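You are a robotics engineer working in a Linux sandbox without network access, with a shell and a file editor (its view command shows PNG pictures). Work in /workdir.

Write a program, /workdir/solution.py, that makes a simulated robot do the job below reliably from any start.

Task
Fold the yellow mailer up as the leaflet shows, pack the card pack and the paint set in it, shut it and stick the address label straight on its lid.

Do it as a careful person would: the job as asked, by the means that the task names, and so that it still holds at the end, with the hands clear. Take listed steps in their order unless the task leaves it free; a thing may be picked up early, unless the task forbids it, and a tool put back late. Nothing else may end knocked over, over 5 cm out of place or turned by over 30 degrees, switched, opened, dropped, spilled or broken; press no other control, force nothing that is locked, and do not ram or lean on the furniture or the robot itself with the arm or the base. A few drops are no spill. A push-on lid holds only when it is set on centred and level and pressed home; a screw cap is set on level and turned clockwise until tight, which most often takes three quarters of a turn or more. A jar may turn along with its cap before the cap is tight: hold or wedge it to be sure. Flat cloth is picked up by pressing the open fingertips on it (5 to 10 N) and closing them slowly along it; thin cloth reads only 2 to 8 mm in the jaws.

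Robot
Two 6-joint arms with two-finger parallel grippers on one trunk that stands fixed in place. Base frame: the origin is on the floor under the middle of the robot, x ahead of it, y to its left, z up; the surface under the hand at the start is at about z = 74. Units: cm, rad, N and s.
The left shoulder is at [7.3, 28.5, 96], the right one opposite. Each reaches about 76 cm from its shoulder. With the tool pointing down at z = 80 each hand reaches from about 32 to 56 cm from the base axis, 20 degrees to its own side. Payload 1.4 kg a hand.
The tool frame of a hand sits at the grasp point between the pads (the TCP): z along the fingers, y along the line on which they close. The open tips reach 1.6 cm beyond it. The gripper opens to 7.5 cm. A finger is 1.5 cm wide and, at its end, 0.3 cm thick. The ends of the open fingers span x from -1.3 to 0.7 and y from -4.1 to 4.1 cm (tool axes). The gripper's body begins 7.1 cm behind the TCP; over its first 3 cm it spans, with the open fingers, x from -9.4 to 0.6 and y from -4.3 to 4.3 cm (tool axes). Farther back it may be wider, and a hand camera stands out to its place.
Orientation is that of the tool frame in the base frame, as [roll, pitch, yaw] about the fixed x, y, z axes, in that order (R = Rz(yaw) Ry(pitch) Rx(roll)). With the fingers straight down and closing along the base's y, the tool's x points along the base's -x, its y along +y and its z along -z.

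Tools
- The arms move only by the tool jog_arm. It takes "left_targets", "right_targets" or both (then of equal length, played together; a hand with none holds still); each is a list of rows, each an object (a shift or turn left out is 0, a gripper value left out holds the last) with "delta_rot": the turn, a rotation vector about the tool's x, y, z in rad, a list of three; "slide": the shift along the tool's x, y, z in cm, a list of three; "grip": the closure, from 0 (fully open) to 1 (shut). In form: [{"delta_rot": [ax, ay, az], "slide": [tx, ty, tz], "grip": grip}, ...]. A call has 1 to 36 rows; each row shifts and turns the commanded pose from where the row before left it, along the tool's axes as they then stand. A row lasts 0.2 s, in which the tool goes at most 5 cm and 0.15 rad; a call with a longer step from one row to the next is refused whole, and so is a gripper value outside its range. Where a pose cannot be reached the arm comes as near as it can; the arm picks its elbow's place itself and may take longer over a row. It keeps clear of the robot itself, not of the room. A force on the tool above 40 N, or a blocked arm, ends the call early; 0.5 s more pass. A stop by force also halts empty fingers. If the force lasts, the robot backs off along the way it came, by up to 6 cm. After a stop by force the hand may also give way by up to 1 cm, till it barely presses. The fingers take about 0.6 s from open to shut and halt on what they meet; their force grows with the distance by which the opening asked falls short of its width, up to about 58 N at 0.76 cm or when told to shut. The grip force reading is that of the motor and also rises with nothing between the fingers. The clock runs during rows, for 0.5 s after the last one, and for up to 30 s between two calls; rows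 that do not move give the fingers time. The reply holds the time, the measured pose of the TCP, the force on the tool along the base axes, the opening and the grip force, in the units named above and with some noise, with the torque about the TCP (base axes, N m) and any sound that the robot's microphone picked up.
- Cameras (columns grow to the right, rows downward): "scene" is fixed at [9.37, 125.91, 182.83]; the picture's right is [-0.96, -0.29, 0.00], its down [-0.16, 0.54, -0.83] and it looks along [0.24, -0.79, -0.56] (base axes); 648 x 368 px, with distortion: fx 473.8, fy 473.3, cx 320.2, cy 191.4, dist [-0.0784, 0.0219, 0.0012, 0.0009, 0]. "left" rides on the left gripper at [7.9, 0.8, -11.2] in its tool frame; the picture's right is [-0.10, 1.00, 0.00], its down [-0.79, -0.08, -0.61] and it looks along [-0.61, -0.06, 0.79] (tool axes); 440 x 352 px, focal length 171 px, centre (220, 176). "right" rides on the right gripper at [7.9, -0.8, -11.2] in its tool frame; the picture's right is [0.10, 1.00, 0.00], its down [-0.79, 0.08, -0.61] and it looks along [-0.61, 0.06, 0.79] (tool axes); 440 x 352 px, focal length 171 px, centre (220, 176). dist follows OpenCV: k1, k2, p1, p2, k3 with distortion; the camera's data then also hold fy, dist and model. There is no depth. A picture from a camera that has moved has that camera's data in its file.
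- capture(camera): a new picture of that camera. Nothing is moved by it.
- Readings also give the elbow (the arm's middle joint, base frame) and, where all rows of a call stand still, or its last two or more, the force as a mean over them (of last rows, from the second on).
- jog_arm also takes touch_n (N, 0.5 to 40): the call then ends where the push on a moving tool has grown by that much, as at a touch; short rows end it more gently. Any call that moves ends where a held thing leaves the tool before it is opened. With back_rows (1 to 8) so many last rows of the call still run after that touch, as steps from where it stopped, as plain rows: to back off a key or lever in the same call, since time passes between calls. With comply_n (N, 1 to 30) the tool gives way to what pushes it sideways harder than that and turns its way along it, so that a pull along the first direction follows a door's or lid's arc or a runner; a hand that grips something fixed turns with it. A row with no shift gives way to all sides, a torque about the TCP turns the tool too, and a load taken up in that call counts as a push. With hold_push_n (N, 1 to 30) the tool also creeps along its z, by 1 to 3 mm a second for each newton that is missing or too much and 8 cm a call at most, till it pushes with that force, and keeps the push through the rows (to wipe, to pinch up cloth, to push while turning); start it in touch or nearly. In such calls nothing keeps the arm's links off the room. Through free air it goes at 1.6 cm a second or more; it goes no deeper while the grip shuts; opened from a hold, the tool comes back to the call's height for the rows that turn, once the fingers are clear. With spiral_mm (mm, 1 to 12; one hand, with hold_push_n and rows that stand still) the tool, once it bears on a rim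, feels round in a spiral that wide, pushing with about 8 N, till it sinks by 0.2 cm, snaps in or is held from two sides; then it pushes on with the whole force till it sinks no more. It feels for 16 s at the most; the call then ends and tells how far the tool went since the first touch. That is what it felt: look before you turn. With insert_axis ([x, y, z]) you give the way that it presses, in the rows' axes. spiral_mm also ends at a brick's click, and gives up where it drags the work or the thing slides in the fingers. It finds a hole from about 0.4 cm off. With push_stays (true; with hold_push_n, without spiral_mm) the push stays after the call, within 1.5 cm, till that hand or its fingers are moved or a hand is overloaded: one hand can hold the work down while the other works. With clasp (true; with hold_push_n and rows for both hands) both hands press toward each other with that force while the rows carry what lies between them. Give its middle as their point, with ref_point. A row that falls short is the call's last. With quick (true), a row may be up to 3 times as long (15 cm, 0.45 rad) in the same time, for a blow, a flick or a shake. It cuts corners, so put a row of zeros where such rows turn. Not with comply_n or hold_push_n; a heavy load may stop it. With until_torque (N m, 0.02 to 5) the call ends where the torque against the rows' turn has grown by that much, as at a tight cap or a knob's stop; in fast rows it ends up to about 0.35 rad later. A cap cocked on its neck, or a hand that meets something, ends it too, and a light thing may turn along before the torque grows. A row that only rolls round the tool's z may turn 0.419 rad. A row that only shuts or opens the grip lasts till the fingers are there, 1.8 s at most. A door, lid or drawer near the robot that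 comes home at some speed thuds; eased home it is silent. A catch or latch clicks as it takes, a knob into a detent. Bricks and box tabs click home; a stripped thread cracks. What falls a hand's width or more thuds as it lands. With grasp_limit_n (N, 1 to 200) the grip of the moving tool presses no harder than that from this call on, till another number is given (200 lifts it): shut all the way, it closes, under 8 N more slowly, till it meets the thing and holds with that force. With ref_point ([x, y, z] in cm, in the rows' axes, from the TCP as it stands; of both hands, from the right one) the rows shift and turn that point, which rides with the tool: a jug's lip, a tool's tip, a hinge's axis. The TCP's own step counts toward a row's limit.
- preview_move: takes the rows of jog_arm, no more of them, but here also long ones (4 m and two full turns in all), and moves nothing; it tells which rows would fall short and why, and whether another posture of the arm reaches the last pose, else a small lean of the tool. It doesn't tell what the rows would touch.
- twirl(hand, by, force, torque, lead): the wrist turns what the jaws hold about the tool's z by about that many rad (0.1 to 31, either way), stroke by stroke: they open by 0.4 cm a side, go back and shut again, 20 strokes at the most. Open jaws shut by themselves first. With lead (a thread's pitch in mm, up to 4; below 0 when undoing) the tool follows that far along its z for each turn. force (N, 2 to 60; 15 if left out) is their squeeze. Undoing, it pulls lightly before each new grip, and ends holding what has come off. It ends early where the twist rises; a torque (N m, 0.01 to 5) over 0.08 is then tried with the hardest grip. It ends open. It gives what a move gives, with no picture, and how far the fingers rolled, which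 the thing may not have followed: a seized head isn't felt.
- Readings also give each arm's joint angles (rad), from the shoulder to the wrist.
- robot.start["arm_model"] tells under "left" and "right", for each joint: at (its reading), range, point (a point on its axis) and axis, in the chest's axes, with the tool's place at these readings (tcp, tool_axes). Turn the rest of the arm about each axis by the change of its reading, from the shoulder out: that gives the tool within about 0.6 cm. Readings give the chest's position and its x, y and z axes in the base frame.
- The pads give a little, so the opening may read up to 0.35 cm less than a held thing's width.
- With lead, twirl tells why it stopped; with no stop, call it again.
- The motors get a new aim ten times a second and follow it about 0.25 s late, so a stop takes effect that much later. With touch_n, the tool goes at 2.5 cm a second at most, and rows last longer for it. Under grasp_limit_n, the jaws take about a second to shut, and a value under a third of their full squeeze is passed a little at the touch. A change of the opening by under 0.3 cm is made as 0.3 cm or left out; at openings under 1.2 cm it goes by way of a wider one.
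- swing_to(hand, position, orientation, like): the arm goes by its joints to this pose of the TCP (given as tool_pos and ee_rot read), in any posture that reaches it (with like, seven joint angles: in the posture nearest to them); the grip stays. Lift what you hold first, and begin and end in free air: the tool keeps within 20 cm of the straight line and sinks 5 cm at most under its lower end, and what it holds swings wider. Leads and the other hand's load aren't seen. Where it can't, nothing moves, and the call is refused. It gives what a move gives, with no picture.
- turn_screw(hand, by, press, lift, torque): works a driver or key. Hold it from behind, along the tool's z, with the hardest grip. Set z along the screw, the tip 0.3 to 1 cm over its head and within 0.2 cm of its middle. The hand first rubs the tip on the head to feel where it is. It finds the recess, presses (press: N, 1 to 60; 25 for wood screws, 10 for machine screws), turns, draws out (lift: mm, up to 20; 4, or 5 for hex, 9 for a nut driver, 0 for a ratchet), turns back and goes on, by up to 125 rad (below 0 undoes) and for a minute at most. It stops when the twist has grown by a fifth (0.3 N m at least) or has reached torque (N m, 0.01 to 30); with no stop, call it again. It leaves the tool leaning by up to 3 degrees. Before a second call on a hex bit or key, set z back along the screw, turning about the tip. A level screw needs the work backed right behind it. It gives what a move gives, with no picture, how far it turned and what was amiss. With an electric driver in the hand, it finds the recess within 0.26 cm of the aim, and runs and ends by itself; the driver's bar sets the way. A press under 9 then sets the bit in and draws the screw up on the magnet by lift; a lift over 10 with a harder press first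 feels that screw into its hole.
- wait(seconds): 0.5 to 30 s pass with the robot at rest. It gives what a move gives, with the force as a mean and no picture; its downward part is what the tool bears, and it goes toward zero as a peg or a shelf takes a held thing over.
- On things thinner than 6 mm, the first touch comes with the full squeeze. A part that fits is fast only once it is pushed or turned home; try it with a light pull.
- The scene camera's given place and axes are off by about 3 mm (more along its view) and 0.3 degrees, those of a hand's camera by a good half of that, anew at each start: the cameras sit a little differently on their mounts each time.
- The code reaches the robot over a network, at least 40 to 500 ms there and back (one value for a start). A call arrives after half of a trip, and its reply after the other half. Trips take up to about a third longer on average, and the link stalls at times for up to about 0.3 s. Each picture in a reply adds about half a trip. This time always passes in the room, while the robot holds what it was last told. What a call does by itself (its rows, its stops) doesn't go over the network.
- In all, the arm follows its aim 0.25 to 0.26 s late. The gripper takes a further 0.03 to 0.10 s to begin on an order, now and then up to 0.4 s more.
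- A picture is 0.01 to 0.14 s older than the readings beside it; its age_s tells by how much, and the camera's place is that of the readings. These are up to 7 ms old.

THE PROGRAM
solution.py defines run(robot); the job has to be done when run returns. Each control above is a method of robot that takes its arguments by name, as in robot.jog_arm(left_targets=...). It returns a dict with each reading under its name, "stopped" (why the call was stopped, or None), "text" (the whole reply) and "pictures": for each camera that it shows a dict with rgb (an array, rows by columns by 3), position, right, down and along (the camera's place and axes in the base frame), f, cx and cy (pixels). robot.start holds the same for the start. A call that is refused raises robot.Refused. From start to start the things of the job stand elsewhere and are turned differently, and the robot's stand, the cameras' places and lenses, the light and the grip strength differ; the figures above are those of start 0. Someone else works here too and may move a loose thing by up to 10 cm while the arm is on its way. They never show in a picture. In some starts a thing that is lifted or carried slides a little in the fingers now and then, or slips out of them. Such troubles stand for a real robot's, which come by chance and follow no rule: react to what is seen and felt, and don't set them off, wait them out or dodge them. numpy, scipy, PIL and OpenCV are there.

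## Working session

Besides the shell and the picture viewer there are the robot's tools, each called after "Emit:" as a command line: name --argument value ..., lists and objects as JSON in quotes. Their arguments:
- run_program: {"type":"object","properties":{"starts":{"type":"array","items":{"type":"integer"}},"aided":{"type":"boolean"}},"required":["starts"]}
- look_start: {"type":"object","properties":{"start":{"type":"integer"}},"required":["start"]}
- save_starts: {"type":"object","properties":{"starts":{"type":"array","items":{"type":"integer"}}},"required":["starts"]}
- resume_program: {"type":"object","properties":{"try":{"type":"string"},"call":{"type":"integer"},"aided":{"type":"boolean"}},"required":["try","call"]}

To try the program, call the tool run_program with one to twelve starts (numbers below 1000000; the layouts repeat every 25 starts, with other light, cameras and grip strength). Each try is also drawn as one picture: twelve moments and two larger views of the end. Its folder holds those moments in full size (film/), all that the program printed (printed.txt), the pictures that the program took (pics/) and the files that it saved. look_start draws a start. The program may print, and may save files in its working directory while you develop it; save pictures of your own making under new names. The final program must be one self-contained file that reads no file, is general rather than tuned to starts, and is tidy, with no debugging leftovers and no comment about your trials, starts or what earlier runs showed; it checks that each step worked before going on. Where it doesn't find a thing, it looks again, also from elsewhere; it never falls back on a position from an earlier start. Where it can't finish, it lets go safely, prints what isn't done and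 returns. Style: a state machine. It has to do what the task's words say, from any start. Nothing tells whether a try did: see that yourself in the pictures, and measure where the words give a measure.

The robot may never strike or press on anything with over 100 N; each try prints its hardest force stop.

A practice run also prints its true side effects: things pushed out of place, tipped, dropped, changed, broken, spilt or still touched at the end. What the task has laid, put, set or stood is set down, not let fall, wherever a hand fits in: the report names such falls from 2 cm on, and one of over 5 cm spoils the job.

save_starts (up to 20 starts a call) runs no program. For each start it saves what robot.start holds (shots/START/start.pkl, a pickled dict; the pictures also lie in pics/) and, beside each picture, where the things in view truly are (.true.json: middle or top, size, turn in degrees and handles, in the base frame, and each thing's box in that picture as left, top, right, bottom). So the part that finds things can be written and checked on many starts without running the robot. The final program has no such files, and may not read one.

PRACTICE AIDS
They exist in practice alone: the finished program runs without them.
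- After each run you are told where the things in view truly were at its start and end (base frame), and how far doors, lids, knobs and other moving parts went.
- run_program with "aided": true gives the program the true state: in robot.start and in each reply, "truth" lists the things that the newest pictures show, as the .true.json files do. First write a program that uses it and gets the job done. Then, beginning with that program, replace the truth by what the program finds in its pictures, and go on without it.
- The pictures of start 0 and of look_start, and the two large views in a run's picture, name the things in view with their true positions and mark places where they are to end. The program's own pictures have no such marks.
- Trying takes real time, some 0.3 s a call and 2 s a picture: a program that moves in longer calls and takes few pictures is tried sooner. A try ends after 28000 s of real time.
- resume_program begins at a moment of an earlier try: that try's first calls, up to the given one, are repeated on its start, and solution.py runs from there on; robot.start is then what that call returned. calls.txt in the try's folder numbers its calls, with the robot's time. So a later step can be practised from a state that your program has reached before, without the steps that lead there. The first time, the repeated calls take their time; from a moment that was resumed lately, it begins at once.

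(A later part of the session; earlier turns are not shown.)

```bash
cd /workdir; cat src/a_geo.py
```

```text
from collections import Counter, namedtuple
from contextlib import suppress
from copy import deepcopy
from functools import cached_property, partial
from itertools import product

import cv2
import numpy as np
from scipy.ndimage import grey_erosion, map_coordinates
from scipy.optimize import least_squares
from scipy.spatial.distance import cdist
from scipy.spatial.transform import Rotation

# ---------------------------------------------------------------- geometry

X, Y, Z = np.eye(3)
TABLE = 74.0


def vec(*values):
    return np.array(values, float)


def unit(v):
    return np.asarray(v, float) / np.linalg.norm(v)


def sind(deg):
    return np.sin(np.radians(deg))


def cosd(deg):
    return np.cos(np.radians(deg))


def wrap(deg, period=360):
    return (deg + period / 2) % period - period / 2


def turn(axis, deg):
    """Rotation matrix about an axis."""
    x, y, z = unit(axis)
    K = np.array([[0, -z, y], [z, 0, -x], [-y, x, 0]])
    return np.eye(3) + sind(deg) * K + (1 - cosd(deg)) * K @ K


def rot(axis, angle):
    """Rotation matrices about a coordinate axis (0, 1 or 2), for any array of angles."""
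    i, j = (axis + 1) % 3, (axis + 2) % 3
    R = np.zeros(np.shape(angle) + (3, 3))
    R[..., axis, axis] = 1
    R[..., i, i] = R[..., j, j] = np.cos(angle)
    R[..., j, i] = np.sin(angle)
    R[..., i, j] = -R[..., j, i]
    return R


def pose(R=None, p=(0, 0, 0)):
    M = np.zeros(np.shape(p)[:-1] + (4, 4))
    M[..., :3, :3] = np.eye(3) if R is None else R
    M[..., :3, 3], M[..., 3, 3] = p, 1
    return M


def flat_pose(x, y, yaw, z=TABLE):
    return pose(rot(2, np.radians(yaw)), np.stack([x, y, z + 0 * x], -1))


def yaw_of(M):
    return np.degrees(np.arctan2(M[1, 0], M[0, 0]))


def twist(x):
    """Pose from a rotation vector and a shift."""
    return pose(Rotation.from_rotvec(x[:3]).as_matrix(), x[3:6])


def inv(M):
    return pose(M[:3, :3].T, -M[:3, :3].T @ M[:3, 3])


def apply(M, points):
    """Move points by a pose, or sets of points by a stack of poses."""
    shift = M[:3, 3] if M.ndim == 2 else M[..., None, :3, 3]
    return np.asarray(points, float) @ M[..., :3, :3].swapaxes(-1, -2) + shift


def shifted(M, by):
    return pose(None, by) @ M


def back_off(M, by):
    return M @ pose(None, (0, 0, -by))


def rotvec(R):
    return Rotation.from_matrix(R).as_rotvec()


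def camera_of(picture):
    return pose(np.column_stack([picture['right'], picture['down'], picture['along']]), picture['position'])


def distance(A, B):
    """Shift (cm) and turn (rad) between two poses."""
    cosine = (np.sum(A[:3, :3] * B[:3, :3]) - 1) / 2
    return np.linalg.norm(A[:3, 3] - B[:3, 3]), np.arccos(np.clip(cosine, -1, 1))


def blend(A, B, t):
    step = rotvec(A[:3, :3].T @ B[:3, :3])
    return pose(A[:3, :3] @ Rotation.from_rotvec(step * t).as_matrix(),
                A[:3, 3] * (1 - t) + B[:3, 3] * t)


def aim(z, x):
    """Tool orientation with the fingers along z and the camera side toward x."""
    z = unit(z)
    x = unit(x - z * np.dot(x, z))
    return np.column_stack([x, np.cross(z, x), z])


def tip_at(R, point, side=0.0):
    """Tool pose with a fingertip, `side` cm off the middle, at a point."""
    return pose(R, np.asarray(point, float) - R @ vec(0, side, TIP))


# ---------------------------------------------------------------- arm model

TIP = 1.6
OPEN = 7.5
LIMITS = np.array([[-2.58, 3.02], [-1.536, 2.06], [0.035, 3.054],
                   [-1.536, 1.536], [0.035, 3.107], [-2.06, 2.06]])
STIFFNESS = vec(80, 80, 80, 10, 10, 10)
FRICTION = np.radians([0.15, 0.5, 0.35, 0.3, 0.28, 0.33])
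FLANGE = np.array([[0, 0, 1], [0, 1, 0], [-1, 0, 0.0]])
HAND = vec(16.63, 0, -4.4)
UPPER, FORE, WRIST = 26.4, vec(24.5, 0, 6), 7.4


def chain(side, q):
    """Tool poses, joint places and joint axes; side is +1 (left) or -1."""
    q = np.moveaxis(q, -1, 0)
    R = rot(2, -side * q[0])
    root = vec(6, 30 * side, 96) + 0 * R[..., 0]
    shoulder, across, vertical = root + 2 * R[..., 0], R[..., 1], R[..., 2]
    R = R @ rot(1, q[1])
    elbow = shoulder + UPPER * R[..., 2]
    R = R @ rot(1, q[2] - np.pi / 2)
    pitch = elbow + R @ FORE
    R = R @ rot(1, q[3])
    wrist, up = pitch + WRIST * R[..., 0], R[..., 2]
    R = R @ rot(2, side * (q[4] - np.pi / 2)) @ rot(0, -side * q[5])
    places = np.stack([root, shoulder, elbow, pitch, wrist, wrist], -2)
    axes = np.stack([-side * vertical, across, across, across, side * up, -side * R[..., 0]], -2)
    return pose(R @ FLANGE, wrist + R @ HAND), places, axes


def inverse(side, M):
    """Joint angles for tool poses, and by how much the arm is short of full stretch."""
    R = M[..., :3, :3] @ FLANGE.T
    x, y, z = np.moveaxis(M[..., :3, 3] - R @ HAND - vec(6, 30 * side, 96), -1, 0)
    bearing = np.arctan2(y, x)
    L = rot(2, -bearing) @ R
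    yaw, pitch = np.arcsin(np.clip(L[..., 1, 0], -1, 1)), np.arctan2(-L[..., 2, 0], L[..., 0, 0])
    N = rot(2, -yaw) @ rot(1, -pitch) @ L
    out, up = np.hypot(x, y) - 2 - WRIST * np.cos(pitch), z + WRIST * np.sin(pitch)
    fore, reach = np.hypot(FORE[0], FORE[2]), np.hypot(out, up)
    bend = np.arccos(np.clip((reach ** 2 - UPPER ** 2 - fore ** 2) / (2 * UPPER * fore), -1, 1))
    q1 = np.arctan2(out, up) - np.arctan2(fore * np.sin(bend), UPPER + fore * np.cos(bend))
    q2 = bend + np.arctan2(FORE[2], FORE[0])
    q = np.stack([-side * bearing, q1, q2, pitch - q1 - q2 + np.pi / 2,
                  side * yaw + np.pi / 2, -side * np.arctan2(N[..., 2, 1], N[..., 1, 1])], -1)
    return q, UPPER + fore - reach


def torques(side, q, force, point, moment=(0, 0, 0)):
    """Joint torques (N m) that exert a force at a point, and a moment."""
    _, places, axes = chain(side, q)
    return np.sum(axes * (np.cross((point - places) / 100, force) + moment), axis=1)


def weight_torques(side, q):
    M, P, axes = chain(side, q)
    centres = np.array([(P[1] + P[2]) / 2, (P[2] + P[3]) / 2, P[3], P[4], apply(M, (-4, 0, -9))])
    weights = vec(1.3, 1.0, 0.45, 0.4, 0.9) * 0.098
    carried = np.array([[1, 1, 1, 1, 1], [1, 1, 1, 1, 1], [0, 1, 1, 1, 1],
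                        [0, 0, 0, 1, 1], [0, 0, 0, 0, 1], [0, 0, 0, 0, 1]]) * weights
    lever = carried @ centres - carried.sum(1)[:, None] * P
    return axes[:, 1] * lever[:, 0] - axes[:, 0] * lever[:, 1]


def true_pose(side, q, errors, load=0.0):
    """Where the tool is. The errors: joint offsets, camera mount, stand, sag (six of each)."""
    middle = pose(None, (37, 0, TABLE))
    M = chain(side, q + errors[:6] + errors[18:24] * (weight_torques(side, q) - load))[0]
    return middle @ twist(errors[12:18]) @ inv(middle) @ M


# Balls (x, y, z, radius) that cover one finger and the rest of a hand.
FINGER = np.array([[0, .2, .3, .45], [-1, .2, 0, .4], [0, .4, -1.5, .6], [-2, .4, -1.6, .5],
                   [0, .6, -3.2, .7], [-3, .6, -3.2, .7], [-1.5, .7, -3.5, .7],
                   [-.3, .9, -5.2, 1], [-3, .9, -5.3, 1], [-5.6, .9, -5.3, 1],
                   [-.5, 1.1, -7, 1.1], [-4.4, 1.1, -7, 1.1], [-8.3, 1.1, -7, 1.1]])
BODY = np.array([[x, y, -8.8, 1.8] for x in (-1.1, -4.4, -7.7) for y in (-2.6, 0, 2.6)]
                + [[-4.4, 0, -12.5, 3.5], [7.9, 1, -11.5, 2], [7.9, -1, -11.5, 2],
                   [4.8, 0, -12, 1.3], [2, 0, -12, 1.3]])


HAND_BALLS = np.vstack([FINGER, FINGER * (1, -1, 1, 1), BODY])
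JAW_TRAVEL = np.repeat([Y / 2, -Y / 2, 0 * Y], (len(FINGER), len(FINGER), len(BODY)), axis=0)
RADII = np.r_[HAND_BALLS[:, 3], 5.6, 3.8, 3.8, 4.5, 4.3, 4.8, 4.0]
FINGERS = 2 * len(FINGER)


def arm_balls(side, M, opening):
    """Centres of the balls that cover a hand, its wrist and its forearm."""
    _, places, axes = chain(side, inverse(side, M)[0])
    elbow, pitch, wrist = np.moveaxis(places[..., 2:5, :], -2, 0)
    up, back = side * axes[..., 4, :], (elbow - pitch) / np.linalg.norm(FORE)
    links = [wrist + 3 * up, wrist - 2.5 * up, pitch - 3 * side * axes[..., 3, :], pitch,
             (pitch + wrist) / 2 + 4 * up, pitch + 6 * back, pitch + 12 * back]
    hand = apply(M, HAND_BALLS[:, :3] + np.multiply.outer(opening, JAW_TRAVEL))
    return np.concatenate([hand, np.stack(links, -2)], -2)


# ---------------------------------------------------------------- the mailer
# Its frame: origin on the table under the middle of the base, X to the right,
# Y toward the lid. Flaps that come in pairs are keyed (name, +1 or -1 along X).

CARD = 0.3


def mirrored(half):
    return half + [(-x, y) for x, y in half[::-1]]


def mailer_panels():
    """name: (parent, middle of the crease, direction away from it, outline)."""
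    panels = {
        'base': (None, (0, 0), (0, 1), mirrored([(9.32, -5.91), (9.32, 5.91)])),
        'front': ('base', (0, -5.91), (0, -1), mirrored([(8.99, -11.95), (8.99, -5.91)])),
        'back': ('base', (0, 5.91), (0, 1), mirrored([(8.99, 5.91), (8.99, 11.97)])),
        'lid': ('back', (0, 11.97), (0, 1), mirrored([(8.22, 11.97), (8.22, 23.46)])),
        'tuck': ('lid', (0, 23.46), (0, 1), mirrored(
            [(7.75, 23.46), (7.75, 27), (7.5, 27.9), (6.7, 28.65), (5.6, 28.95)]))}
    ear = [(8.99, 6.15), (14.5, 6.15), (14.5, 10.15), (12.3, 11.65), (8.99, 11.85)]
    pairs = {
        'front ear': ('front', (8.99, -9), [(x, -y) for x, y in ear[::-1]]),
        'back ear': ('back', (8.99, 9), ear),
        'wing': ('lid', (8.22, 18.5), [(8.22, 12.05), (9.5, 12.6), (11, 13.7), (12.4, 15.5), (13.4, 17.1),
                                       (13.45, 19), (13.3, 21.1), (8.22, 22.9)]),
        'outer': ('base', (9.32, 0), [(9.32, -5.95), (15.44, -5.95), (15.44, 5.95), (9.32, 5.95)]),
        'rim': ('outer', (15.44, 0), [(15.44, -5.65), (16.11, -5.65), (16.11, 5.65), (15.44, 5.65)]),
        'inner': ('rim', (16.11, 0), [(16.11, -5.65), (22, -5.35), (22, 5.35), (16.11, 5.65)])}
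    for s in (1, -1):
        for name, (parent, (x, y), outline) in pairs.items():
            panels[name, s] = ((parent, s) if parent in pairs else parent, (s * x, y), (s, 0),
                               [(s * a, b) for a, b in outline[::s]])
    return {name: (parent, vec(*crease, CARD / 2), vec(*away, 0), np.array(outline, float))
            for name, (parent, crease, away, outline) in panels.items()}


PANELS = mailer_panels()
NAMES = list(PANELS)
CREASES = np.array([pose(np.column_stack([np.cross(away, Z), away, Z]), crease) for _, crease, away, _ in PANELS.values()])
UNCREASE = np.linalg.inv(CREASES)


def edge_lines(outline):
    """Outward normal and offset of each edge of a convex outline, padded to ten."""
    along = np.roll(outline, -1, 0) - outline
    normals = along[:, ::-1] * (1, -1) / np.linalg.norm(along, axis=1)[:, None]
    return np.resize(np.c_[normals, -np.sum(outline * normals, 1)], (10, 3))


EDGE_LINES = np.array([edge_lines(panel[3]) for panel in PANELS.values()])


def beside_panels(local, which=slice(None)):
    """How far points, given in each panel's own frame, lie outside its outline."""
    return (EDGE_LINES[which, :, :2] @ local[..., :2].swapaxes(-1, -2) + EDGE_LINES[which, :, 2:]).max(-2)


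def in_frames(frames, points):
    """Points in the frame of each panel."""
    return (points[..., None, :, :] - frames[..., None, :3, 3]) @ frames[..., :3, :3]


def panel_gaps(frames, centres, which=slice(None)):
    """Distance of each panel (rows) from each point (columns)."""
    local = in_frames(frames, centres)
    return np.hypot(np.maximum(beside_panels(local, which), 0), local[..., 2] - CARD / 2) - CARD / 2


def kind(name):
    return name if isinstance(name, str) else name[0]


class Mailer:
    """Where the mailer lies and how far each flap is folded (degrees)."""

    def __init__(self, place, angles=()):
        self.place = place
        self.angles = {**dict.fromkeys(PANELS, 0.0), **dict(angles)}

    def but(self, changes):
        """The mailer with other angles for some flaps, or in another 'place'."""
        angles = {**self.angles, **changes}
        return Mailer(angles.pop('place', self.place), angles)

    @cached_property
    def frames(self):
        """For each panel, the pose that takes its flat outline to where it is."""
        bends = CREASES @ pose(rot(0, np.radians([self.angles[name] for name in NAMES])), 0 * CREASES[:, 0, :3]) @ UNCREASE
        frames = {None: self.place}
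        for name, bend in zip(NAMES, bends):
            frames[name] = frames[PANELS[name][0]] @ bend
        return np.array([frames[name] for name in NAMES])

    def flap(self, name, angle=None):
        """Frame of a flap: origin on its crease, y away from it, z out of its inner face."""
        frame = self.frames[NAMES.index(name)] @ CREASES[NAMES.index(name)]
        return frame if angle is None else frame @ pose(turn(X, angle - self.angles[name]))
```

```bash
cd /workdir; cat src/c_see.py
```

```text
# ---------------------------------------------------------------- pictures

def ramp(value, low, high):
    return np.clip((value - low) / (high - low), 0, 1)


def climb(score, x, steps, rounds):
    """Pattern search for the highest score, halving the steps each round."""
    x, best = np.array(x, float), score(x)
    for step in np.multiply.outer(0.5 ** np.arange(rounds), np.r_[np.diag(steps), -np.diag(steps)]):
        for _ in range(12):
            before = best
            for move in step:
                value = score(x + move)
                if value > best:
                    x, best = x + move, value
            if best == before:
                break
    return x, best


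class View:
    """A picture, its camera's pose, and how far that pose may be off (rad, cm)."""

    def __init__(self, picture, camera, doubt=(0.003, 0.08)):
        self.picture, self.camera, self.doubt = picture, camera, doubt
        self.rgb = cv2.GaussianBlur(picture['rgb'].astype(np.float32), (0, 0), 0.5)
        r, g, b = cv2.split(self.rgb)
        self.yellow = np.maximum(np.minimum(r, g) - b, 0)
        self.card = ramp(self.yellow / (g + 10), 0.36, 0.48)
        dark = (g - r < 0.13 * g + 5) & (b - r < 0.35 * r + 8) & (self.card == 0) & (r + g < np.where(r > 1.15 * g, 130, 220))
        self.dark = cv2.morphologyEx(dark.astype(np.float32), cv2.MORPH_OPEN, np.ones((4, 4)))
        self.clear = self.unblocked = 1 - cv2.dilate(self.dark, np.ones((5, 5)))

    def project(self, points):
        lens = self.picture
        local = apply(inv(self.camera), points)
        xy = local[..., :2] / np.maximum(local[..., 2:], 0.3)
        if 'dist' in lens:
            k1, k2, p1, p2 = lens['dist'][:4]
            r = np.minimum(np.sum(xy * xy, -1, keepdims=True), 2)
            xy = xy * (1 + k1 * r + k2 * r * r + 2 * (xy @ (p2, p1))[..., None]) + r * (p2, p1)
        return xy * (lens['f'], lens.get('fy', lens['f'])) + (lens['cx'] - 0.5, lens['cy'] - 0.5)

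    @staticmethod
    def at(layer, pixels):
        return map_coordinates(layer, [pixels[..., 1], pixels[..., 0]], order=1, prefilter=False)

    def cover(self, shapes):
        """The pixels that convex shapes, each given by its corners, cover."""
        mask = np.zeros(self.card.shape, np.uint8)
        for corners in np.clip(self.project(shapes) * 8, -3e4, 3e4).round().astype(np.int32):
            cv2.fillConvexPoly(mask, cv2.convexHull(corners), 1, shift=3)
        return mask

    def total(self, layer, shapes):
        mask = self.cover(shapes)
        return cv2.mean(layer, mask)[0] * cv2.countNonZero(mask)

    def ignore(self, shapes):
        """Take no notice of the pixels that some shapes cover."""
        hidden = self.cover(shapes)
        self.dark, self.clear = np.maximum(self.dark, hidden), self.clear * (1 - hidden)

    @cached_property
    def card_votes(self):
        return (2 * self.card - 1) * (1 - self.dark)

    @cached_property
    def halves(self):
        """At half size: the card's tone (1 where it lies flat), where there is card, and what is clear."""
        yellow, card, clear = (cv2.resize(layer, None, fx=0.5, fy=0.5, interpolation=cv2.INTER_AREA)
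                               for layer in (self.yellow, self.card, self.clear))
        level = float(np.quantile(np.r_[yellow[card * clear > 0.9], 120], 0.8))
        return np.minimum(yellow / level, 1.15) * np.minimum(2 * card + 0.3, 1), card, clear


# ---------------------------------------------------------------- following the mailer

def edge_marks():
    """Marks along the panels' edges and the base's slots: panel, place, outward normal, crease (or -1)."""
    marks = []
    for index, (name, (parent, _, _, outline)) in enumerate(PANELS.items()):
        for a, b in zip(outline, np.roll(outline, -1, 0)):
            length = np.linalg.norm(b - a)
            normal = np.cross(vec(*(b - a), 0) / length, Z)
            for t in np.arange(0.35, length - 0.3, 0.5):
                x, y = a + (b - a) * t / length
                beyond = beside_panels((vec(x, y, 0) + 0.03 * normal)[None, None])[:, 0] < 0
                other = NAMES[beyond.argmax()] if beyond.any() else None
                crease = -1 if other is None else index if other == parent else NAMES.index(other)
                notch, tab = y < -11 and abs(x) < 1.3, abs(x) > 21.9 and 1.9 < abs(y) < 4.4
                if not notch and not tab:
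                    marks.append((index, (x, y, CARD / 2), normal, crease, beyond.argmax()))
    for s, t, edge, y in product((1, -1), (1, -1), (1, -1), (2.4, 2.9, 3.4, 3.9)):
        marks.append((0, (8.65 * s - 0.21 * edge, t * y, CARD / 2), edge * X, -1, 0))
    return map(np.array, zip(*marks))


def lineage(name):
    return [] if name is None else [name] + lineage(PANELS[name][0])


OWNER, MARK, OUTWARD, ON_CREASE, NEIGHBOUR = edge_marks()
ON_SLOT = (OWNER == 0) & (ON_CREASE < 0) & (np.abs(MARK[:, 1]) < 5)
CARRIES = np.array([[name in lineage(other) for other in NAMES] for name in NAMES])
CORNERS = np.array([np.resize(np.c_[outline, np.full(len(outline), CARD / 2)], (10, 3)) for *_, outline in PANELS.values()])
Edges = namedtuple('Edges', 'points pixels normals length alone')


def sight_lines(frames, eye, points):
    """For each panel and point: whether the line of sight meets the panel, and how far behind it the point is."""
    eye, local = in_frames(frames, eye[None]), in_frames(frames, points)
    above, below = eye[..., 2] - CARD / 2, local[..., 2] - CARD / 2
    share = above / np.where(np.abs(above - below) < 1e-6, 1e-6, above - below)
    return (share > 0) & (beside_panels(eye + (local - eye) * share[..., None]) < 0.1), -below * np.sign(above)


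def edges_in(view, mailers, marks):
    """How marks appear to a camera, for several states of the mailer.

    A hidden mark has no length; one that is `alone` has no card next to it in the picture."""
    frames, eye = np.array([mailer.frames for mailer in mailers]), view.camera[:3, 3]
    bends = np.array([[mailer.angles[name] for name in NAMES] + [90] for mailer in mailers])
    R, origin = frames[..., :3, :3][:, OWNER[marks]], frames[..., :3, 3][:, OWNER[marks]]
    points, outward = (np.einsum('hnij,nj->hni', R, v[marks]) for v in (MARK, OUTWARD))
    face = np.sign(np.sum((eye - origin) * R[..., 2], -1, keepdims=True) - CARD / 2)
    points, run = points + origin + face * R[..., 2] * CARD / 2, face * np.cross(R[..., 2], outward)
    pixels = view.project(points)
    along = view.project(points + 0.5 * run) - pixels
    length = np.linalg.norm(along, axis=-1) + 1e-6
    met, behind = sight_lines(frames, eye, points)
    shown = (apply(inv(view.camera), points)[..., 2] > 2) & ~np.any(met & (behind > 0.2), 1)
    shown &= np.abs(bends[:, ON_CREASE[marks]]) > 35
    sight = (eye - points) / np.linalg.norm(eye - points, axis=-1, keepdims=True)
    creased = frames[..., :3, 2][:, np.where(ON_CREASE < 0, OWNER, NEIGHBOUR)[marks]]
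    shown = shown * ramp(np.minimum(*(np.abs(np.sum(sight * normal, -1)) for normal in (R[..., 2], creased))), 0.08, 0.3)
    shown = shown * np.where(face[..., 0] * R[..., 2, 2] < -0.2, 0.5, 1)
    aside = np.cross(run, sight)
    alone = ~sight_lines(frames, eye, points + 0.5 * aside / np.linalg.norm(aside, axis=-1, keepdims=True))[0].any(1)
    return Edges(points, pixels, along[..., ::-1] * (-1, 1) / length[..., None], np.minimum(length, 6) * shown,
                 alone | ON_SLOT[marks])


def contrast(view, edges, offsets, reach):
    """Step in yellow across edges at offsets (px), its level, whether card lies as it should, and no robot."""
    def layer(values, by):
        return view.at(values, edges.pixels[..., None, :] + (offsets + by)[:, None] * edges.normals[..., None, :])

    inner, outer, within, beyond = (layer(view.yellow, -reach), layer(view.yellow, reach),
                                    layer(view.card, -2), layer(view.card, 2))
    card = np.where(edges.alone[..., None], within * (1 - 0.9 * beyond),
                    np.maximum(within, beyond) * (1 + np.minimum(within, beyond)) / 2)
    return np.abs(inner - outer), np.maximum(inner, outer) + 15, card, layer(view.clear, 0)


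def support(views, mailers, marks):
    """How well pictures bear out the marks, and how well they could, for several states of the mailer."""
    found = possible = 0
    for view in views:
        edges = edges_in(view, mailers, marks)
        step, level, card, clear = (a[..., 0] for a in contrast(view, edges, np.zeros(1), 2))
        votes = card * (1.3 * ramp(step / level, 0.05, 0.25) + 0.7) - 1
        found, possible = found + np.sum(votes * clear * edges.length, 1), possible + np.sum(clear * edges.length, 1)
    return found, possible


def footprint(view, outlines):
    """The pixels, at half size, of a convex solid whose outlines are given in the camera's frame."""
    lens, mask = view.picture, np.zeros(view.halves[0].shape, np.uint8)
    along = np.roll(outlines, -1, 1) - outlines
    crossings = outlines + along * np.clip((0.5 - outlines[..., 2:]) / (along[..., 2:] + 1e-9), 0, 1)
    points = np.r_[outlines, crossings].reshape(-1, 3)
    points = points[points[:, 2] > 0.49]
    if len(points):
        pixels = (points[:, :2] / points[:, 2:] * lens['f'] + (lens['cx'], lens['cy'])) / 2 - 0.5
        cv2.fillConvexPoly(mask, cv2.convexHull((pixels * 8).round().astype(np.int32)), 1, shift=3)
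    return mask > 0


def paint(view, frames, which, canvas=None):
    """Add panels to a canvas of nearness and tone: upright faces are darker, and cut edges darker still."""
    lens, shape = view.picture, view.halves[0].shape
    down, right = ((2 * np.arange(n, dtype=np.float32) + 1 - lens[c]) / lens['f'] for n, c in zip(shape, ('cy', 'cx')))
    nearness, tone = canvas = np.zeros((2, *shape), np.float32) if canvas is None else canvas.copy()
    for index in np.flatnonzero(which):
        M = inv(view.camera) @ frames[index]
        corners, normal = apply(M, CORNERS[index]), M[:3, 2] * -np.sign(M[:3, 2] @ M[:3, 3] + CARD / 2)
        faces = np.array([corners + normal * CARD / 2, corners - normal * CARD / 2])
        a, b, c = (normal / (normal @ corners[0])).tolist()
        far, near = (1 / np.maximum((corners[:, 2].max(), corners[:, 2].min()), 0.5)).tolist()
        plane = np.clip(a * right + (b * down[:, None] + c), far, near)
        shown = footprint(view, faces) & (plane > nearness)
        nearness[shown] = plane[shown]
        tone[shown] = np.where(footprint(view, faces[:1])[shown], 0.72 + view.camera[:3, :3] @ normal @ (-0.1, 0, 0.26), 0.4)
    return canvas


def mismatch(view, tone):
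    """The steps that are left in a picture when a painting is taken from it; soft shadows count for little."""
    def steps(layer):
        return cv2.norm(layer[1:], layer[:-1], cv2.NORM_L1) + cv2.norm(layer[:, 1:], layer[:, :-1], cv2.NORM_L1)

    seen, card, clear = view.halves
    rest = (seen - tone) * clear
    coarse, fine = (cv2.GaussianBlur(layer, (0, 0), 0.7) for layer in (rest, rest * card * (tone > 0)))
    return 0.17 * steps(cv2.pyrDown(coarse)) + 0.11 * steps(fine)


def scan(views, mailer, name, expected, former, spread):
    """A flap's likeliest angle and its doubt. It is near the expected angle, or else on the way from its former one."""
    low, high = max(min(expected, former) - 3.5 * spread, -14), min(max(expected, former) + 3.5 * spread, 172)
    angles = expected + 4 * np.arange(min((low - expected) // 4, 0), max((high - expected) // 4, 0) + 1)
    mailers, moving = [mailer.but({name: angle}) for angle in angles], CARRIES[NAMES.index(name)]
    lowest = np.array([apply(other.frames, CORNERS)[moving, :, 2].min() for other in mailers])
    costs = np.zeros(len(angles))
    for view in views:
        still = paint(view, mailer.frames, ~moving)
        mismatches = [mismatch(view, paint(view, other.frames, moving, still)[1]) for other in mailers]
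        far = np.linalg.norm(apply(mailer.flap(name), 3 * Y) - view.camera[:3, 3])
        costs += min(far / 20, 2) * (mismatches - 0.05 * support([view], mailers, moving[OWNER])[0])
    costs += 15 * np.maximum(min(TABLE - 0.1, lowest.max()) - lowest, 0)
    prior = (1 + ((angles - expected) / spread) ** 2 / 3) ** -2 + 0.012 * ((angles - former) * (angles - expected) <= 0)
    odds = prior * np.exp(-4 * np.arcsinh((costs - costs.min()) / 4))
    best = np.average(angles, weights=odds * (np.abs(angles - angles[odds.argmax()]) < 5))
    return best, np.sqrt(np.average((angles - best) ** 2, weights=odds))


def match(view, mailer, reach):
    """Marks that find an edge within reach (px): panels, points, misses (px), their gradients and weights."""
    edges = Edges(*(a[0] for a in edges_in(view, [mailer], slice(None))))
    offsets = np.arange(-reach, reach + 0.1, 0.5)
    step, level, card, clear = contrast(view, edges, offsets, 1)
    rows = np.arange(len(step))
    best = np.clip(np.argmax(step / level.max(1)[:, None] * card * clear * (1 - 0.5 * (offsets / reach) ** 2), 1), 1, len(offsets) - 2)
    a, b, c = (step[rows, best + k] for k in (-1, 0, 1))
    misses = offsets[best] + np.clip((c - a) / (4 * np.maximum(2 * b - a - c, 1e-3)), -0.5, 0.5)
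    slopes = np.stack([np.sum((view.project(edges.points + 0.1 * axis) - edges.pixels) * edges.normals, 1) * 10
                       for axis in (X, Y, Z)], 1)
    noise = np.hypot(0.5, np.where(ON_CREASE < 0, 0.06, 0.15) * np.linalg.norm(slopes, axis=1))
    weights = ramp(b / level[rows, best], 0.06, 0.3) * (card * clear)[rows, best] * edges.length / 16 / noise ** 2
    weights /= 1 + (misses / np.maximum(2 * noise, reach / 3)) ** 2
    used = weights > 0
    return OWNER[used], edges.points[used], misses[used], slopes[used], weights[used]


def snap(views, mailer, spreads, slide, reaches):
    """Fit the mailer, and the cameras within their doubt, to the edges. Also gives the fit's information matrix."""
    prior = np.r_[0.1 * slide, slide, slide, np.radians(spreads), np.repeat([view.doubt for view in views], 3)]
    total, first = np.zeros(len(prior)), 3 + len(NAMES)
    for reach in reaches:
        flaps = mailer.frames @ CREASES
        normal, pull = np.diag(prior ** -2.0), -total / prior ** 2
        for i, view in enumerate(views):
            owners, points, misses, slopes, weights = match(view, mailer, reach)
            R, eye = view.camera[:3, :3], view.camera[:3, 3]
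            J = np.zeros((len(points), len(prior)))
            J[:, :3] = np.c_[np.cross(points - mailer.place[:3, 3], slopes)[:, 2], slopes[:, :2]]
            J[:, 3:first] = CARRIES.T[owners] * np.sum(
                np.cross(points[:, None] - flaps[:, :3, 3], slopes[:, None]) * flaps[:, :3, 0], -1)
            J[:, first + 6 * i:][:, :6] = -np.c_[np.cross(points - eye, slopes) @ R, slopes @ R]
            normal, pull = normal + J.T * weights @ J, pull + J.T @ (weights * misses)
        x = np.linalg.solve(normal, pull)
        total += x
        place = flat_pose(*mailer.place[:2, 3] + x[1:3], yaw_of(mailer.place) + np.degrees(x[0]))
        mailer = Mailer(place, {name: mailer.angles[name] + np.degrees(d) for name, d in zip(NAMES, x[3:])})
        for view, change in zip(views, x[first:].reshape(-1, 6)):
            view.camera = view.camera @ twist(change)
    return mailer, normal


def silhouette(views, mailer):
    shapes = apply(mailer.frames, CORNERS)
    return sum(view.total(view.card_votes, shapes) for view in views)


def best_place(score, spots, yaws, step):
    """The highest scoring (x, y, yaw), sought from the best of some spots for each of some yaws."""
    starts = [max(((*spot, yaw) for spot in spots), key=score) for yaw in yaws]
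    tops = sorted((climb(score, x, (step, step, 8), 2) for x in starts), key=lambda found: found[1])[-3:]
    return max((climb(score, x, (step / 4, step / 4, 2), 3) for x, _ in tops), key=lambda found: found[1])


def search(views, mailer, spots, yaws):
    """The mailer in the place where its outline covers most card and least else."""
    x, _ = best_place(lambda x: silhouette(views, mailer.but({'place': flat_pose(*x)})), spots, yaws, 3)
    return mailer.but({'place': flat_pose(*x)})


def agreement(views, mailer):
    """How well pictures bear out the mailer's edges; about 0.4 when it is right."""
    found, possible = support(views, [mailer], slice(None))
    return found[0] / (possible[0] + 60)


def locate(views, mailer, spreads, reaches):
    """The mailer in the place that its edges show; its flaps may be off by their spreads, but stay as they are."""
    return mailer.but({'place': snap(views, mailer, np.minimum(spreads, 8), 1.0, reaches)[0].place})


def track(views, mailer, former, spreads):
    """The mailer as pictures show it, and the doubt left in each flap's angle, from a guess and its former state."""
    cameras, guesses, doubts = [view.camera for view in views], [], np.zeros(len(NAMES))

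    def misplaced(x):
        return mailer.but({'place': mailer.place @ flat_pose(*x, 0)})

    shift = climb(lambda x: silhouette(views, misplaced(x)) - 30 * x @ (x * (1, 1, 0.1)), np.zeros(3), (1, 1, 3), 3)[0]
    for guess in [mailer] + [misplaced(shift)] * int(np.abs(shift * (1, 1, 0.3)).max() > 0.4):
        for view, camera in zip(views, cameras):
            view.camera = camera
        guess = locate(views, guess, spreads, (12, 8, 5, 4))
        guesses.append((agreement(views, guess), guess, [view.camera for view in views]))
    _, guess, fitted = max(guesses, key=lambda found: found[0])
    for _ in range(3):
        for view, camera in zip(views, fitted):
            view.camera = camera
        before = guess
        for index, name in enumerate(NAMES):
            if spreads[index] > 3:
                angle, doubts[index] = scan(views, guess, name, mailer.angles[name], former.angles[name], spreads[index])
                guess = guess.but({name: angle})
        if max(abs(guess.angles[name] - before.angles[name]) for name in NAMES) < 7:
            break
        for view, camera in zip(views, cameras):
            view.camera = camera
        guess = locate(views, guess, np.minimum(spreads, 4), (10, 7, 5, 4))
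        fitted = [view.camera for view in views]
    return guess, doubts


def find_camera(view, mailer, rough):
    """Correct a camera's pose by the mailer as it is known. Gives the information matrix of that pose."""
    start, view.doubt = view.camera, (0.1, 3)

    def score(x):
        view.camera = start @ twist(np.r_[x, 0, 0, 0])
        return view.total(view.card_votes, apply(mailer.frames, CORNERS))

    if rough:
        score(climb(score, np.zeros(3), (0.04, 0.04, 0.04), 3)[0])
    return snap([view], mailer, np.full(len(NAMES), 0.01), 0.001, (16, 12, 8, 5, 3, 3, 3)[0 if rough else 2:])[1][-6:, -6:]


# ---------------------------------------------------------------- calibrating the arms

# A hand's joints, and its camera's mount, pose in the mailer's frame and that pose's weights.
Sighting = namedtuple('Sighting', 'side q mount camera weights')
ERROR_SPREADS = np.r_[[0.05] * 6, [0.003] * 3, [0.15] * 3, [0.01] * 3, [0.4] * 3, 0.001, 0.001, 0.001, 0.003, 0.004, 0.003]


def camera_pose(side, q, errors, mount, load=0.0):
    return true_pose(side, q, errors, load) @ twist(errors[6:12]) @ mount


def sighting(side, q, mount, view, mailer, rough):
    """What a view of the flat mailer tells about a camera, or None if it does not fit."""
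    information = find_camera(view, mailer, rough)
    found, possible = support([view], [mailer], slice(None))
    if found[0] < max(0.15 * possible[0], 60):
        return None
    spread = np.linalg.inv(information) + np.diag(np.repeat((0.002, 0.03), 3) ** 2)
    return Sighting(side, q, mount, inv(mailer.place) @ view.camera, np.linalg.cholesky(np.linalg.inv(spread)).T)


def fit_errors(sightings, place, errors):
    """The mailer's place and both arms' errors that explain the sightings, and how badly each of them fits."""
    spreads = np.tile(ERROR_SPREADS, 2)

    def unpack(x):
        return flat_pose(*x[:3]), dict(zip((1, -1), USUAL_ERRORS + (x[3:] * spreads).reshape(2, -1)))

    def misses(x):
        place, errors = unpack(x)
        gaps = np.array([inv(place @ s.camera) @ camera_pose(s.side, s.q, errors[s.side], s.mount) for s in sightings])
        gaps = np.c_[rotvec(gaps[:, :3, :3]), gaps[:, :3, 3]]
        return np.r_[np.einsum('nij,nj->ni', [s.weights for s in sightings], gaps).ravel(), x[3:]]

    x = np.r_[place[:2, 3], yaw_of(place), np.ravel([errors[side] - USUAL_ERRORS for side in (1, -1)]) / spreads]
    fit = least_squares(misses, x, loss='soft_l1', f_scale=2, max_nfev=12)
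    return *unpack(fit.x), np.sqrt(np.mean(fit.fun[:-len(spreads)].reshape(-1, 6) ** 2, 1))
```

```bash
cd /workdir; cat dev/hj.py | head -170; cat dev/ed.py; cat dev/dry.py | head -80
```

```text
import time
TRUE_NAME={'card pack':'card pack','paint set':'paint set','label':'address label'}
def true_thing(T,n): t=T[TRUE_NAME[n]]; return flat_pose(*t['centre'][:2],t['yaw'],t['centre'][2]-SIZES[n][2]/2)
def pl(M): return '%.1f %.1f %.0f'%(M[0,3],M[1,3],yaw_of(M))
def dpl(A,B): D=inv(A)@B; return '%.2f %.2f %.1f°'%(D[0,3],D[1,3],yaw_of(D))
CAP=1400; ORACLE=False; RESUME={}; STOP_AT=None
_look=Looker.interpret; _track=track; _fit=Looker.fit_arms; _notice=Looker.notice; _survey=Looker.survey
def _tr(views,mailer,former,spreads):
    cams=[v.camera for v in views]; r=_track(views,mailer,former,spreads); TRACKS.append((cams,mailer.place,dict(mailer.angles),spreads,(agreement(views,r[0]),r[1],dict(former.angles)))); return r
TRACKS=[]
def _lk(self,*beliefs):
    sp=self.robot; TRACKS.clear(); n0=sp.n-len(self.views)-(len(self.views)-2); t0=time.process_time()
    try: _look(self,*beliefs)
    except Trouble:
        if not ORACLE: raise
    finally:
        if TRACKS:
            fresh=[n for n,k in sp.stamp.items() if k>n0]; sp.fresh={n:sp.truth[n] for n in fresh}
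            T=sp.mailer(); T=T.but({'place':self.G@T.place}); m=self.mailer; cams,P0,A0,spreads,r=TRACKS[0]; known=[TN[n[14:]] for n in fresh if n[14:] in TN]
            pickle.dump(dict(pics=[v.picture for v in self.views],cams=cams,dark=[v.dark>0 for v in self.views],clear=[v.clear>0 for v in self.views],prior=(P0,A0),spreads=spreads,true=(T.place,T.angles),known=known,tilt=sp.truth['yellow mailer']['tilt'],got=(m.place,m.angles),former=r[2],things=self.things,doubts=[v.doubt for v in self.views]),open('look_%04d.pkl'%sp.n,'wb'))
            bad=' '.join('%s %.0f>%.0f(%.0f)'%(short(n),A0[n],m.angles[n],T.angles[n]) for n in known if abs(m.angles[n]-T.angles[n])>6 and n not in self.locked)+''.join(' ?%s%.0f'%(short(n),d) for n,d in zip(NAMES,self.doubts) if d>=9)
            print(' LOOK #%d %.0fs cpu%.1f fit %s off %s | %s | ERR %s'%(sp.n,sp.time,time.process_time()-t0,' '.join('%.2f'%t[-1][0] for t in TRACKS),dpl(T.place,m.place),show_angles({n:T.angles[n] for n in NAMES if n in known and n not in self.locked}),bad),'TILT %d'%sp.truth['yellow mailer']['tilt'] if sp.truth['yellow mailer']['tilt']>1 else '')
    if ORACLE: self.mailer=self.seen=Mailer(T.place,{**A0,**{n:T.angles[n] for n in known}}); self.doubts*=0
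def _ft(self,shots,passes):
    sp=self.robot; t0=time.process_time()
    pickle.dump(dict(shots=[(s.hand.side,s.q,s.hand.mount,s.picture) for s in shots],errors={s:h.errors for s,h in self.hands.items()},place=self.mailer.place,true=sp.mailer().place,truth=sp.truth),open('cal_%04d.pkl'%sp.n,'wb'))
    r=_fit(self,shots,passes); T=sp.mailer().place; self.G=self.mailer.place@inv(T)
    print(' FIT #%d %.0fs cpu%.0f share %.2f true %s gauge %s'%(sp.n,sp.time,time.process_time()-t0,r,pl(T),dpl(T,self.mailer.place))); return r
def _nt(self,name,expected=None):
    M,ok=_notice(self,name,expected); sp=self.robot
    if TRUE_NAME[name] in sp.truth:
        T=self.G@true_thing(sp.truth,name)
        pickle.dump(dict(pics=[v.picture for v in self.views[-3:]],cams=[v.camera for v in self.views[-3:]],name=name,true=T,mailer=(self.mailer.place,self.mailer.angles),expected=expected),open('thing_%04d_%s.pkl'%(sp.n,name[0]),'wb'))
        print(' NOTICE #%d'%sp.n,name,ok,'true',pl(T),'z%.1f'%T[2,3],'off',None if M is None else dpl(T,M)+' dz%.1f'%(M[2,3]-T[2,3]),'in box frame',dpl(self.G@sp.mailer().place,T))
    return M,ok
def _sv(self): _survey(self); print(' SURVEY edge',self.table_edge,'far',inv(self.obstacles['leaflet'][0])[0,3]-11)
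if not OFFLINE: Looker.interpret=_lk; Looker.fit_arms=_ft; Looker.notice=_nt; Looker.survey=_sv; track=_tr
class Stop(Exception): pass
def _wrap(name,st):
    (action,*args),nxt,back=st
    def act(job,*a):
        if name==STOP_AT or not OFFLINE and job.robot.time>CAP: raise Stop
        if name not in getattr(job,'passed',()) or name.startswith('make'): checkpoint(job,name)
        action(job,*a); flush_efforts(); job.passed=getattr(job,'passed',set())|{name}
    return (act,*args),nxt,back
STATES={n:_wrap(n,s) for n,s in STATES.items()}
_effort=Rehearsal.effort; EFFORTS=[]
def _ef(self,phase):
    IMAGINING.append(1); P=self.mailer.place
    try: e=_effort(self,phase)
    finally: IMAGINING.pop()
    EFFORTS.append('%.0f %.0f %.0f: %s'%(P[0,3],P[1,3],yaw_of(P),'%.1f'%e if e<999 else 'x%d'%(len(phase)-e//1000))); return e
Rehearsal.effort=_ef
_pm=Job.place_mailer; _slide=Folder.slide_path
def flush_efforts():
    if EFFORTS and not QUIET: print(' EFFORTS',' | '.join(EFFORTS))
    EFFORTS.clear()
def _sp(self,goal):
    flush_efforts(); r=_slide(self,goal)
    if not QUIET: print(' SLIDE',pl(self.mailer.place),'>',pl(goal),len(r))
    return r
Folder.slide_path=_sp
def prepare(job): pass
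def run(robot):
    if START in RESUME and robot.start.get('time',1)>0: job,state=restore(robot,*RESUME[START])
    else: job,state=Job(Spy(robot)),next(iter(STATES)); job.G=np.eye(4)
    prepare(job)
    try: undone=work(job,state)
    except Stop: undone='stopped'
    except Exception:
        import traceback; undone='CRASH'; print(traceback.format_exc())
    print('END',undone,'t=%.0f'%job.robot.time); builtins.print('END',undone)

_choose=Folder.choose
QUIET=False; IMAGINING=[]
_imagine=Folder.imagine
def _im(self,*a):
    IMAGINING.append(1)
    try: return _imagine(self,*a)
    finally: IMAGINING.pop()
Folder.imagine=_im
def eases(self,w,touching,partner):
    P=np.array([k[0] for k in w.keys]); o=self.other(w.hand); p=o.balls(None if o.busy else o.parking) if partner is None else partner
    return np.minimum(w.hand.room(P),self.clearance(w.hand,P,np.array([k[1] for k in w.keys]),np.array([k[2].frames for k in w.keys]),touching,p)),p
def _ch(self,ways,touching,what,partner=None):
    if QUIET or IMAGINING: return _choose(self,ways,touching,what,partner)
    try: w=_choose(self,ways,touching,what,partner)
    except Trouble:
        w=max(ways,key=lambda w:eases(self,w,touching,partner)[0].min()); e,p=eases(self,w,touching,partner); j=int(np.argmin(e)); print('  best',e.round(1),w.hand.name,desc(w.settings),why(self,w.hand,*w.keys[j],touching,p)); raise
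    e,p=eases(self,w,touching,partner); j=int(np.argmin(e))
    print(' >',what,w.hand.name,desc(w.settings),'cost %.1f'%w.cost,'k%d'%j,why(self,w.hand,*w.keys[j],touching,p)); return w
def why(self,hand,M,o,m,touching,partner):
    q,mg=inverse(hand.side,M); q=q-hand.errors[:6]; r=np.minimum(q-LIMITS[:,0],LIMITS[:,1]-q); out=[(20*(r.min()-.06),'j%d'%(r.argmin()+1)),(2*mg-1.2,'reach')]
    C=arm_balls(hand.side,M,o); F=FINGERS
    for n,ob in self.obstacles.items():
        g=outside(ob,C)-RADII
        if n in touching: g[:F]=99
        out.append((g.min(),'%s/%s'%(n,ball(g.argmin()))))
    g=panel_gaps(m.frames,C)-RADII; g[np.array([n in touching for n in NAMES])|('table' in touching)&(m.frames[:,2,2]>.995),:F]=99; a,b=np.unravel_index(g.argmin(),g.shape); out.append((g.min(),'%s/%s'%(short(NAMES[a]),ball(b))))
    if partner is not None: out.append(((cdist(C,partner.reshape(-1,3))-RADII[:,None]-np.resize(RADII,partner.size//3)).min()-1,'other'))
    return ' '.join('%s:%.1f'%(n,v) for v,n in sorted(out)[:2])
def ball(i):
    F=2*len(FINGER)
    return 'finger%d'%(i%len(FINGER)) if i<F else 'body' if i<F+10 else 'cam' if i<F+14 else 'link%d'%(i-F-14)
def desc(s):
    if isinstance(s,np.ndarray) and s.shape==(4,4) and abs(s[2,2])>.5: return 'xy %.1f %.1f yaw %.0f tilt %.0f'%(s[0,3],s[1,3],yaw_of(s),np.degrees(np.arccos(abs(s[2,2]))))
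    if isinstance(s,np.ndarray) and s.shape==(4,4): return 'at %.1f %.1f slant %.0f f%d'%(s[0,3],s[1,3],np.degrees(np.arctan2(-s[0,2],-s[1,2])),np.sign(np.cross(Z,s[:3,2])@s[:3,0]))
    if isinstance(s,np.ndarray) and s.shape==(3,3): return 'yaw %.0f tilt %.0f'%(yaw_of(s),np.degrees(np.arccos(abs(s[2,2]))))
    if isinstance(s,np.ndarray) and s.shape==(3,): return '%.1f/%.1f'%tuple(s[:2])
    if isinstance(s,float): return '%.3g'%s
    if isinstance(s,dict): return ' '.join('%s=%.0f'%(short(n),v) for n,v in s.items() if n!='place')
    if isinstance(s,(tuple,list)): return '('+', '.join(desc(x) for x in s)+')'
    return str(s)
Folder.choose=_ch
_route=Arms.route
def _rt(self,hand,goal,opening):
    try: return _route(self,hand,goal,opening)
    except Trouble:
        o=max(opening,hand.target.opening); p=self.other(hand).balls(); qs=[inverse(hand.side,M)[0] for M in (hand.target.pose,goal)]
        print('  NOWAY',hand.name,qs[0],qs[1],hand.target.pose[:3,3],goal[:3,3],'cargo',len(hand.cargo),'|',' | '.join(why(self,hand,chain(hand.side,qs[0]*(1-t)+qs[1]*t)[0],o,self.mailer,[],p) for t in (0,.1,.3,.5,.7,.9,1)),show_angles(self.mailer.angles)); globals()['DBG']=deepcopy({**vars(self),'robot':None,'views':[]}),hand.side,goal,opening; raise
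Arms.route=_rt
def sub(f,*pairs):
    f='/workdir/'+f; s=open(f).read()
    for a,b in pairs:
        assert s.count(a)==1,(f,a,s.count(a)); s=s.replace(a,b)
    open(f,'w').write(s)
def cut(f,a,b,new=''):
    f='/workdir/'+f; s=open(f).read(); i=s.index(a); j=s.index(b,i) if b else len(s); open(f,'w').write(s[:i]+new+s[j:])
"dry run of the state machine on a layout, without pictures: dry.py [-v] starts..."
from off import *
import time,traceback
g=load('dev/h.py','dev/hj.py'); globals().update({k:v for k,v in g.items() if not k.startswith('__') and k!='print'})
V='-v' in sys.argv; g['VERBOSE']=False; g['QUIET']=not V
FAR=json.load(open('/workdir/dev/table.json'))
class Dry(Job):
    def look(s,thorough=False): s.seen=s.mailer
    def confirm(s,name): pass
    def notice(s,name,expected=None): return expected,True
    def seek(s,name,expected=None): s.note(name,expected if expected is not None else true_thing(s.T,name))
    def grip(s,hand,name,hold): Job.grip(s,hand,name,hold)
    def seat(s,hand,side):
        s.move(hand,Target(s.over_wall(side,1.6),1.6))
    def pick(s,name,way): s.robot.robot.thing=SIZES[name][1]; Job.pick(s,name,way)
    def hand_over(s,hand,M=None): s.robot.robot.thing=None; Job.hand_over(s,hand,M)
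    def drag(s,path):
        Job.drag(s,path); s.drags.append(pl(s.mailer.place)+''.join(' '+short(n) for n in HANDLES if s.angle(n)>10))
def one(st):
    T=truth(st); job=Dry(Spy(Fake(g,st))); job.drags=[]; job.T=T; t=T['yellow mailer']; job.mailer=Mailer(flat_pose(*t['centre'][:2],t['yaw']))
    for n in SIZES: job.things[n]=true_thing(T,n)
    g['free_table']=lambda v:FAR[str(st)]; job.survey(); job.park_both(); t0=time.time(); marks=[]
    def ck(job,tag):
        marks.append((tag,time.time()-t0,job.robot.time))
        if V: print('==',tag,'cpu %.0f t %.0f'%marks[-1][1:],pl(job.mailer.place),show_angles(job.mailer.angles))
    g['checkpoint']=ck; print('start',st,pl(job.mailer.place),FAR[str(st)])
    try: undone=work(job,'make room to crease')
    except Exception: print(traceback.format_exc()[-300:]); sys.exit()
    print('  drags',job.drags,'| undone',undone,'cpu %.0f sim %.0f'%(time.time()-t0,job.robot.time),flush=True)
if __name__=='__main__':
  for a in sys.argv[1:]:
    if a!='-v': one(int(a))
```

```bash
cd /workdir; cat dev/part; cat dev/sh; W=170 dev/part 072_start55 "CK.*tuck" 1 | cut -c1-190 | head -40
```

```text
#!/bin/bash
# part run "from" [nth] : log from the nth match to the next state, short
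awk -v N=${3:-1} -v P="$2" '$0~P{n++; if(n==N){print;next}} n==N{print; if(/^Could|^== CK|^END/)exit}' /workdir/runs/$1/out.txt | sed -E 's/ F \[([-0-9]+) +([-0-9]+) +([-0-9]+) *\]/ F\1,\2,\3/; s/ lag[0-9./]+//; s/ [0-9]+s / /; s/ [0-9.]+° F/ F/; s/ t0//; s/\|box/b/; s/ cpu[0-9.]+//; s/ m\[[^]]*\]//' | cut -c1-${W:-150}
#!/bin/bash
# sh run range [width]
sed -n "$2" /workdir/runs/$1/out.txt | sed -E 's/ F \[([-0-9]+) +([-0-9]+) +([-0-9]+) *\]/ F\1,\2,\3/; s/ lag[0-9./]+//; s/ [0-9]+s / /; s/ t0//; s/\|box/b/; s/ cpu[0-9.]+//; s/ m\[[^]]*\]//; s/(== CK [0-9]+ [a-z ]+ t=[0-9]+).*/\1/' | cut -c1-${3:-170}
== CK 648 fold the tuck flap t=1124 Ri=92 Rr=87 fr=90 Rfe=90 Ro=90 Lfe=90 Rbe=90 Lo=90 Lr=74 Li=105 ba=89 Rw=96 Lbe=90 Lw=92
 > pinch a flap right ((2.5, 0, 1), 2.4, 18, (li=-6 tu=86)) cost 1.0 k1 li/finger0:3.7 j4:8.1
#649 l [-39 -9.5 19.5] F1,2,2 o0.00 b -0.2 -0.6 -0.1 0° 
#650 r [2.3 4 26.2] F3,-5,-1 o4.58 b -0.2 -0.6 -0.1 0° 
 LOOK #652 fit 0.29 off -0.24 -0.01 1.3° | Rw=96 Lw=92 | ERR Rw 98>120(96) li 1>9(-1) ?Rw14 
#653 r [2.5 4 20.6] F-1,-0,1 o4.58 
#654 r [2.4 3.8 20.3] F2,-2,-0 o1.41 
#655 r [2.3 4 20.5] F-0,-0,-0 o0.00 
#656 r [2.3 2.5 20.1] F-1,3,1 o0.00 
Could not fold the tuck flap: the flap is not between the fingers.
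```

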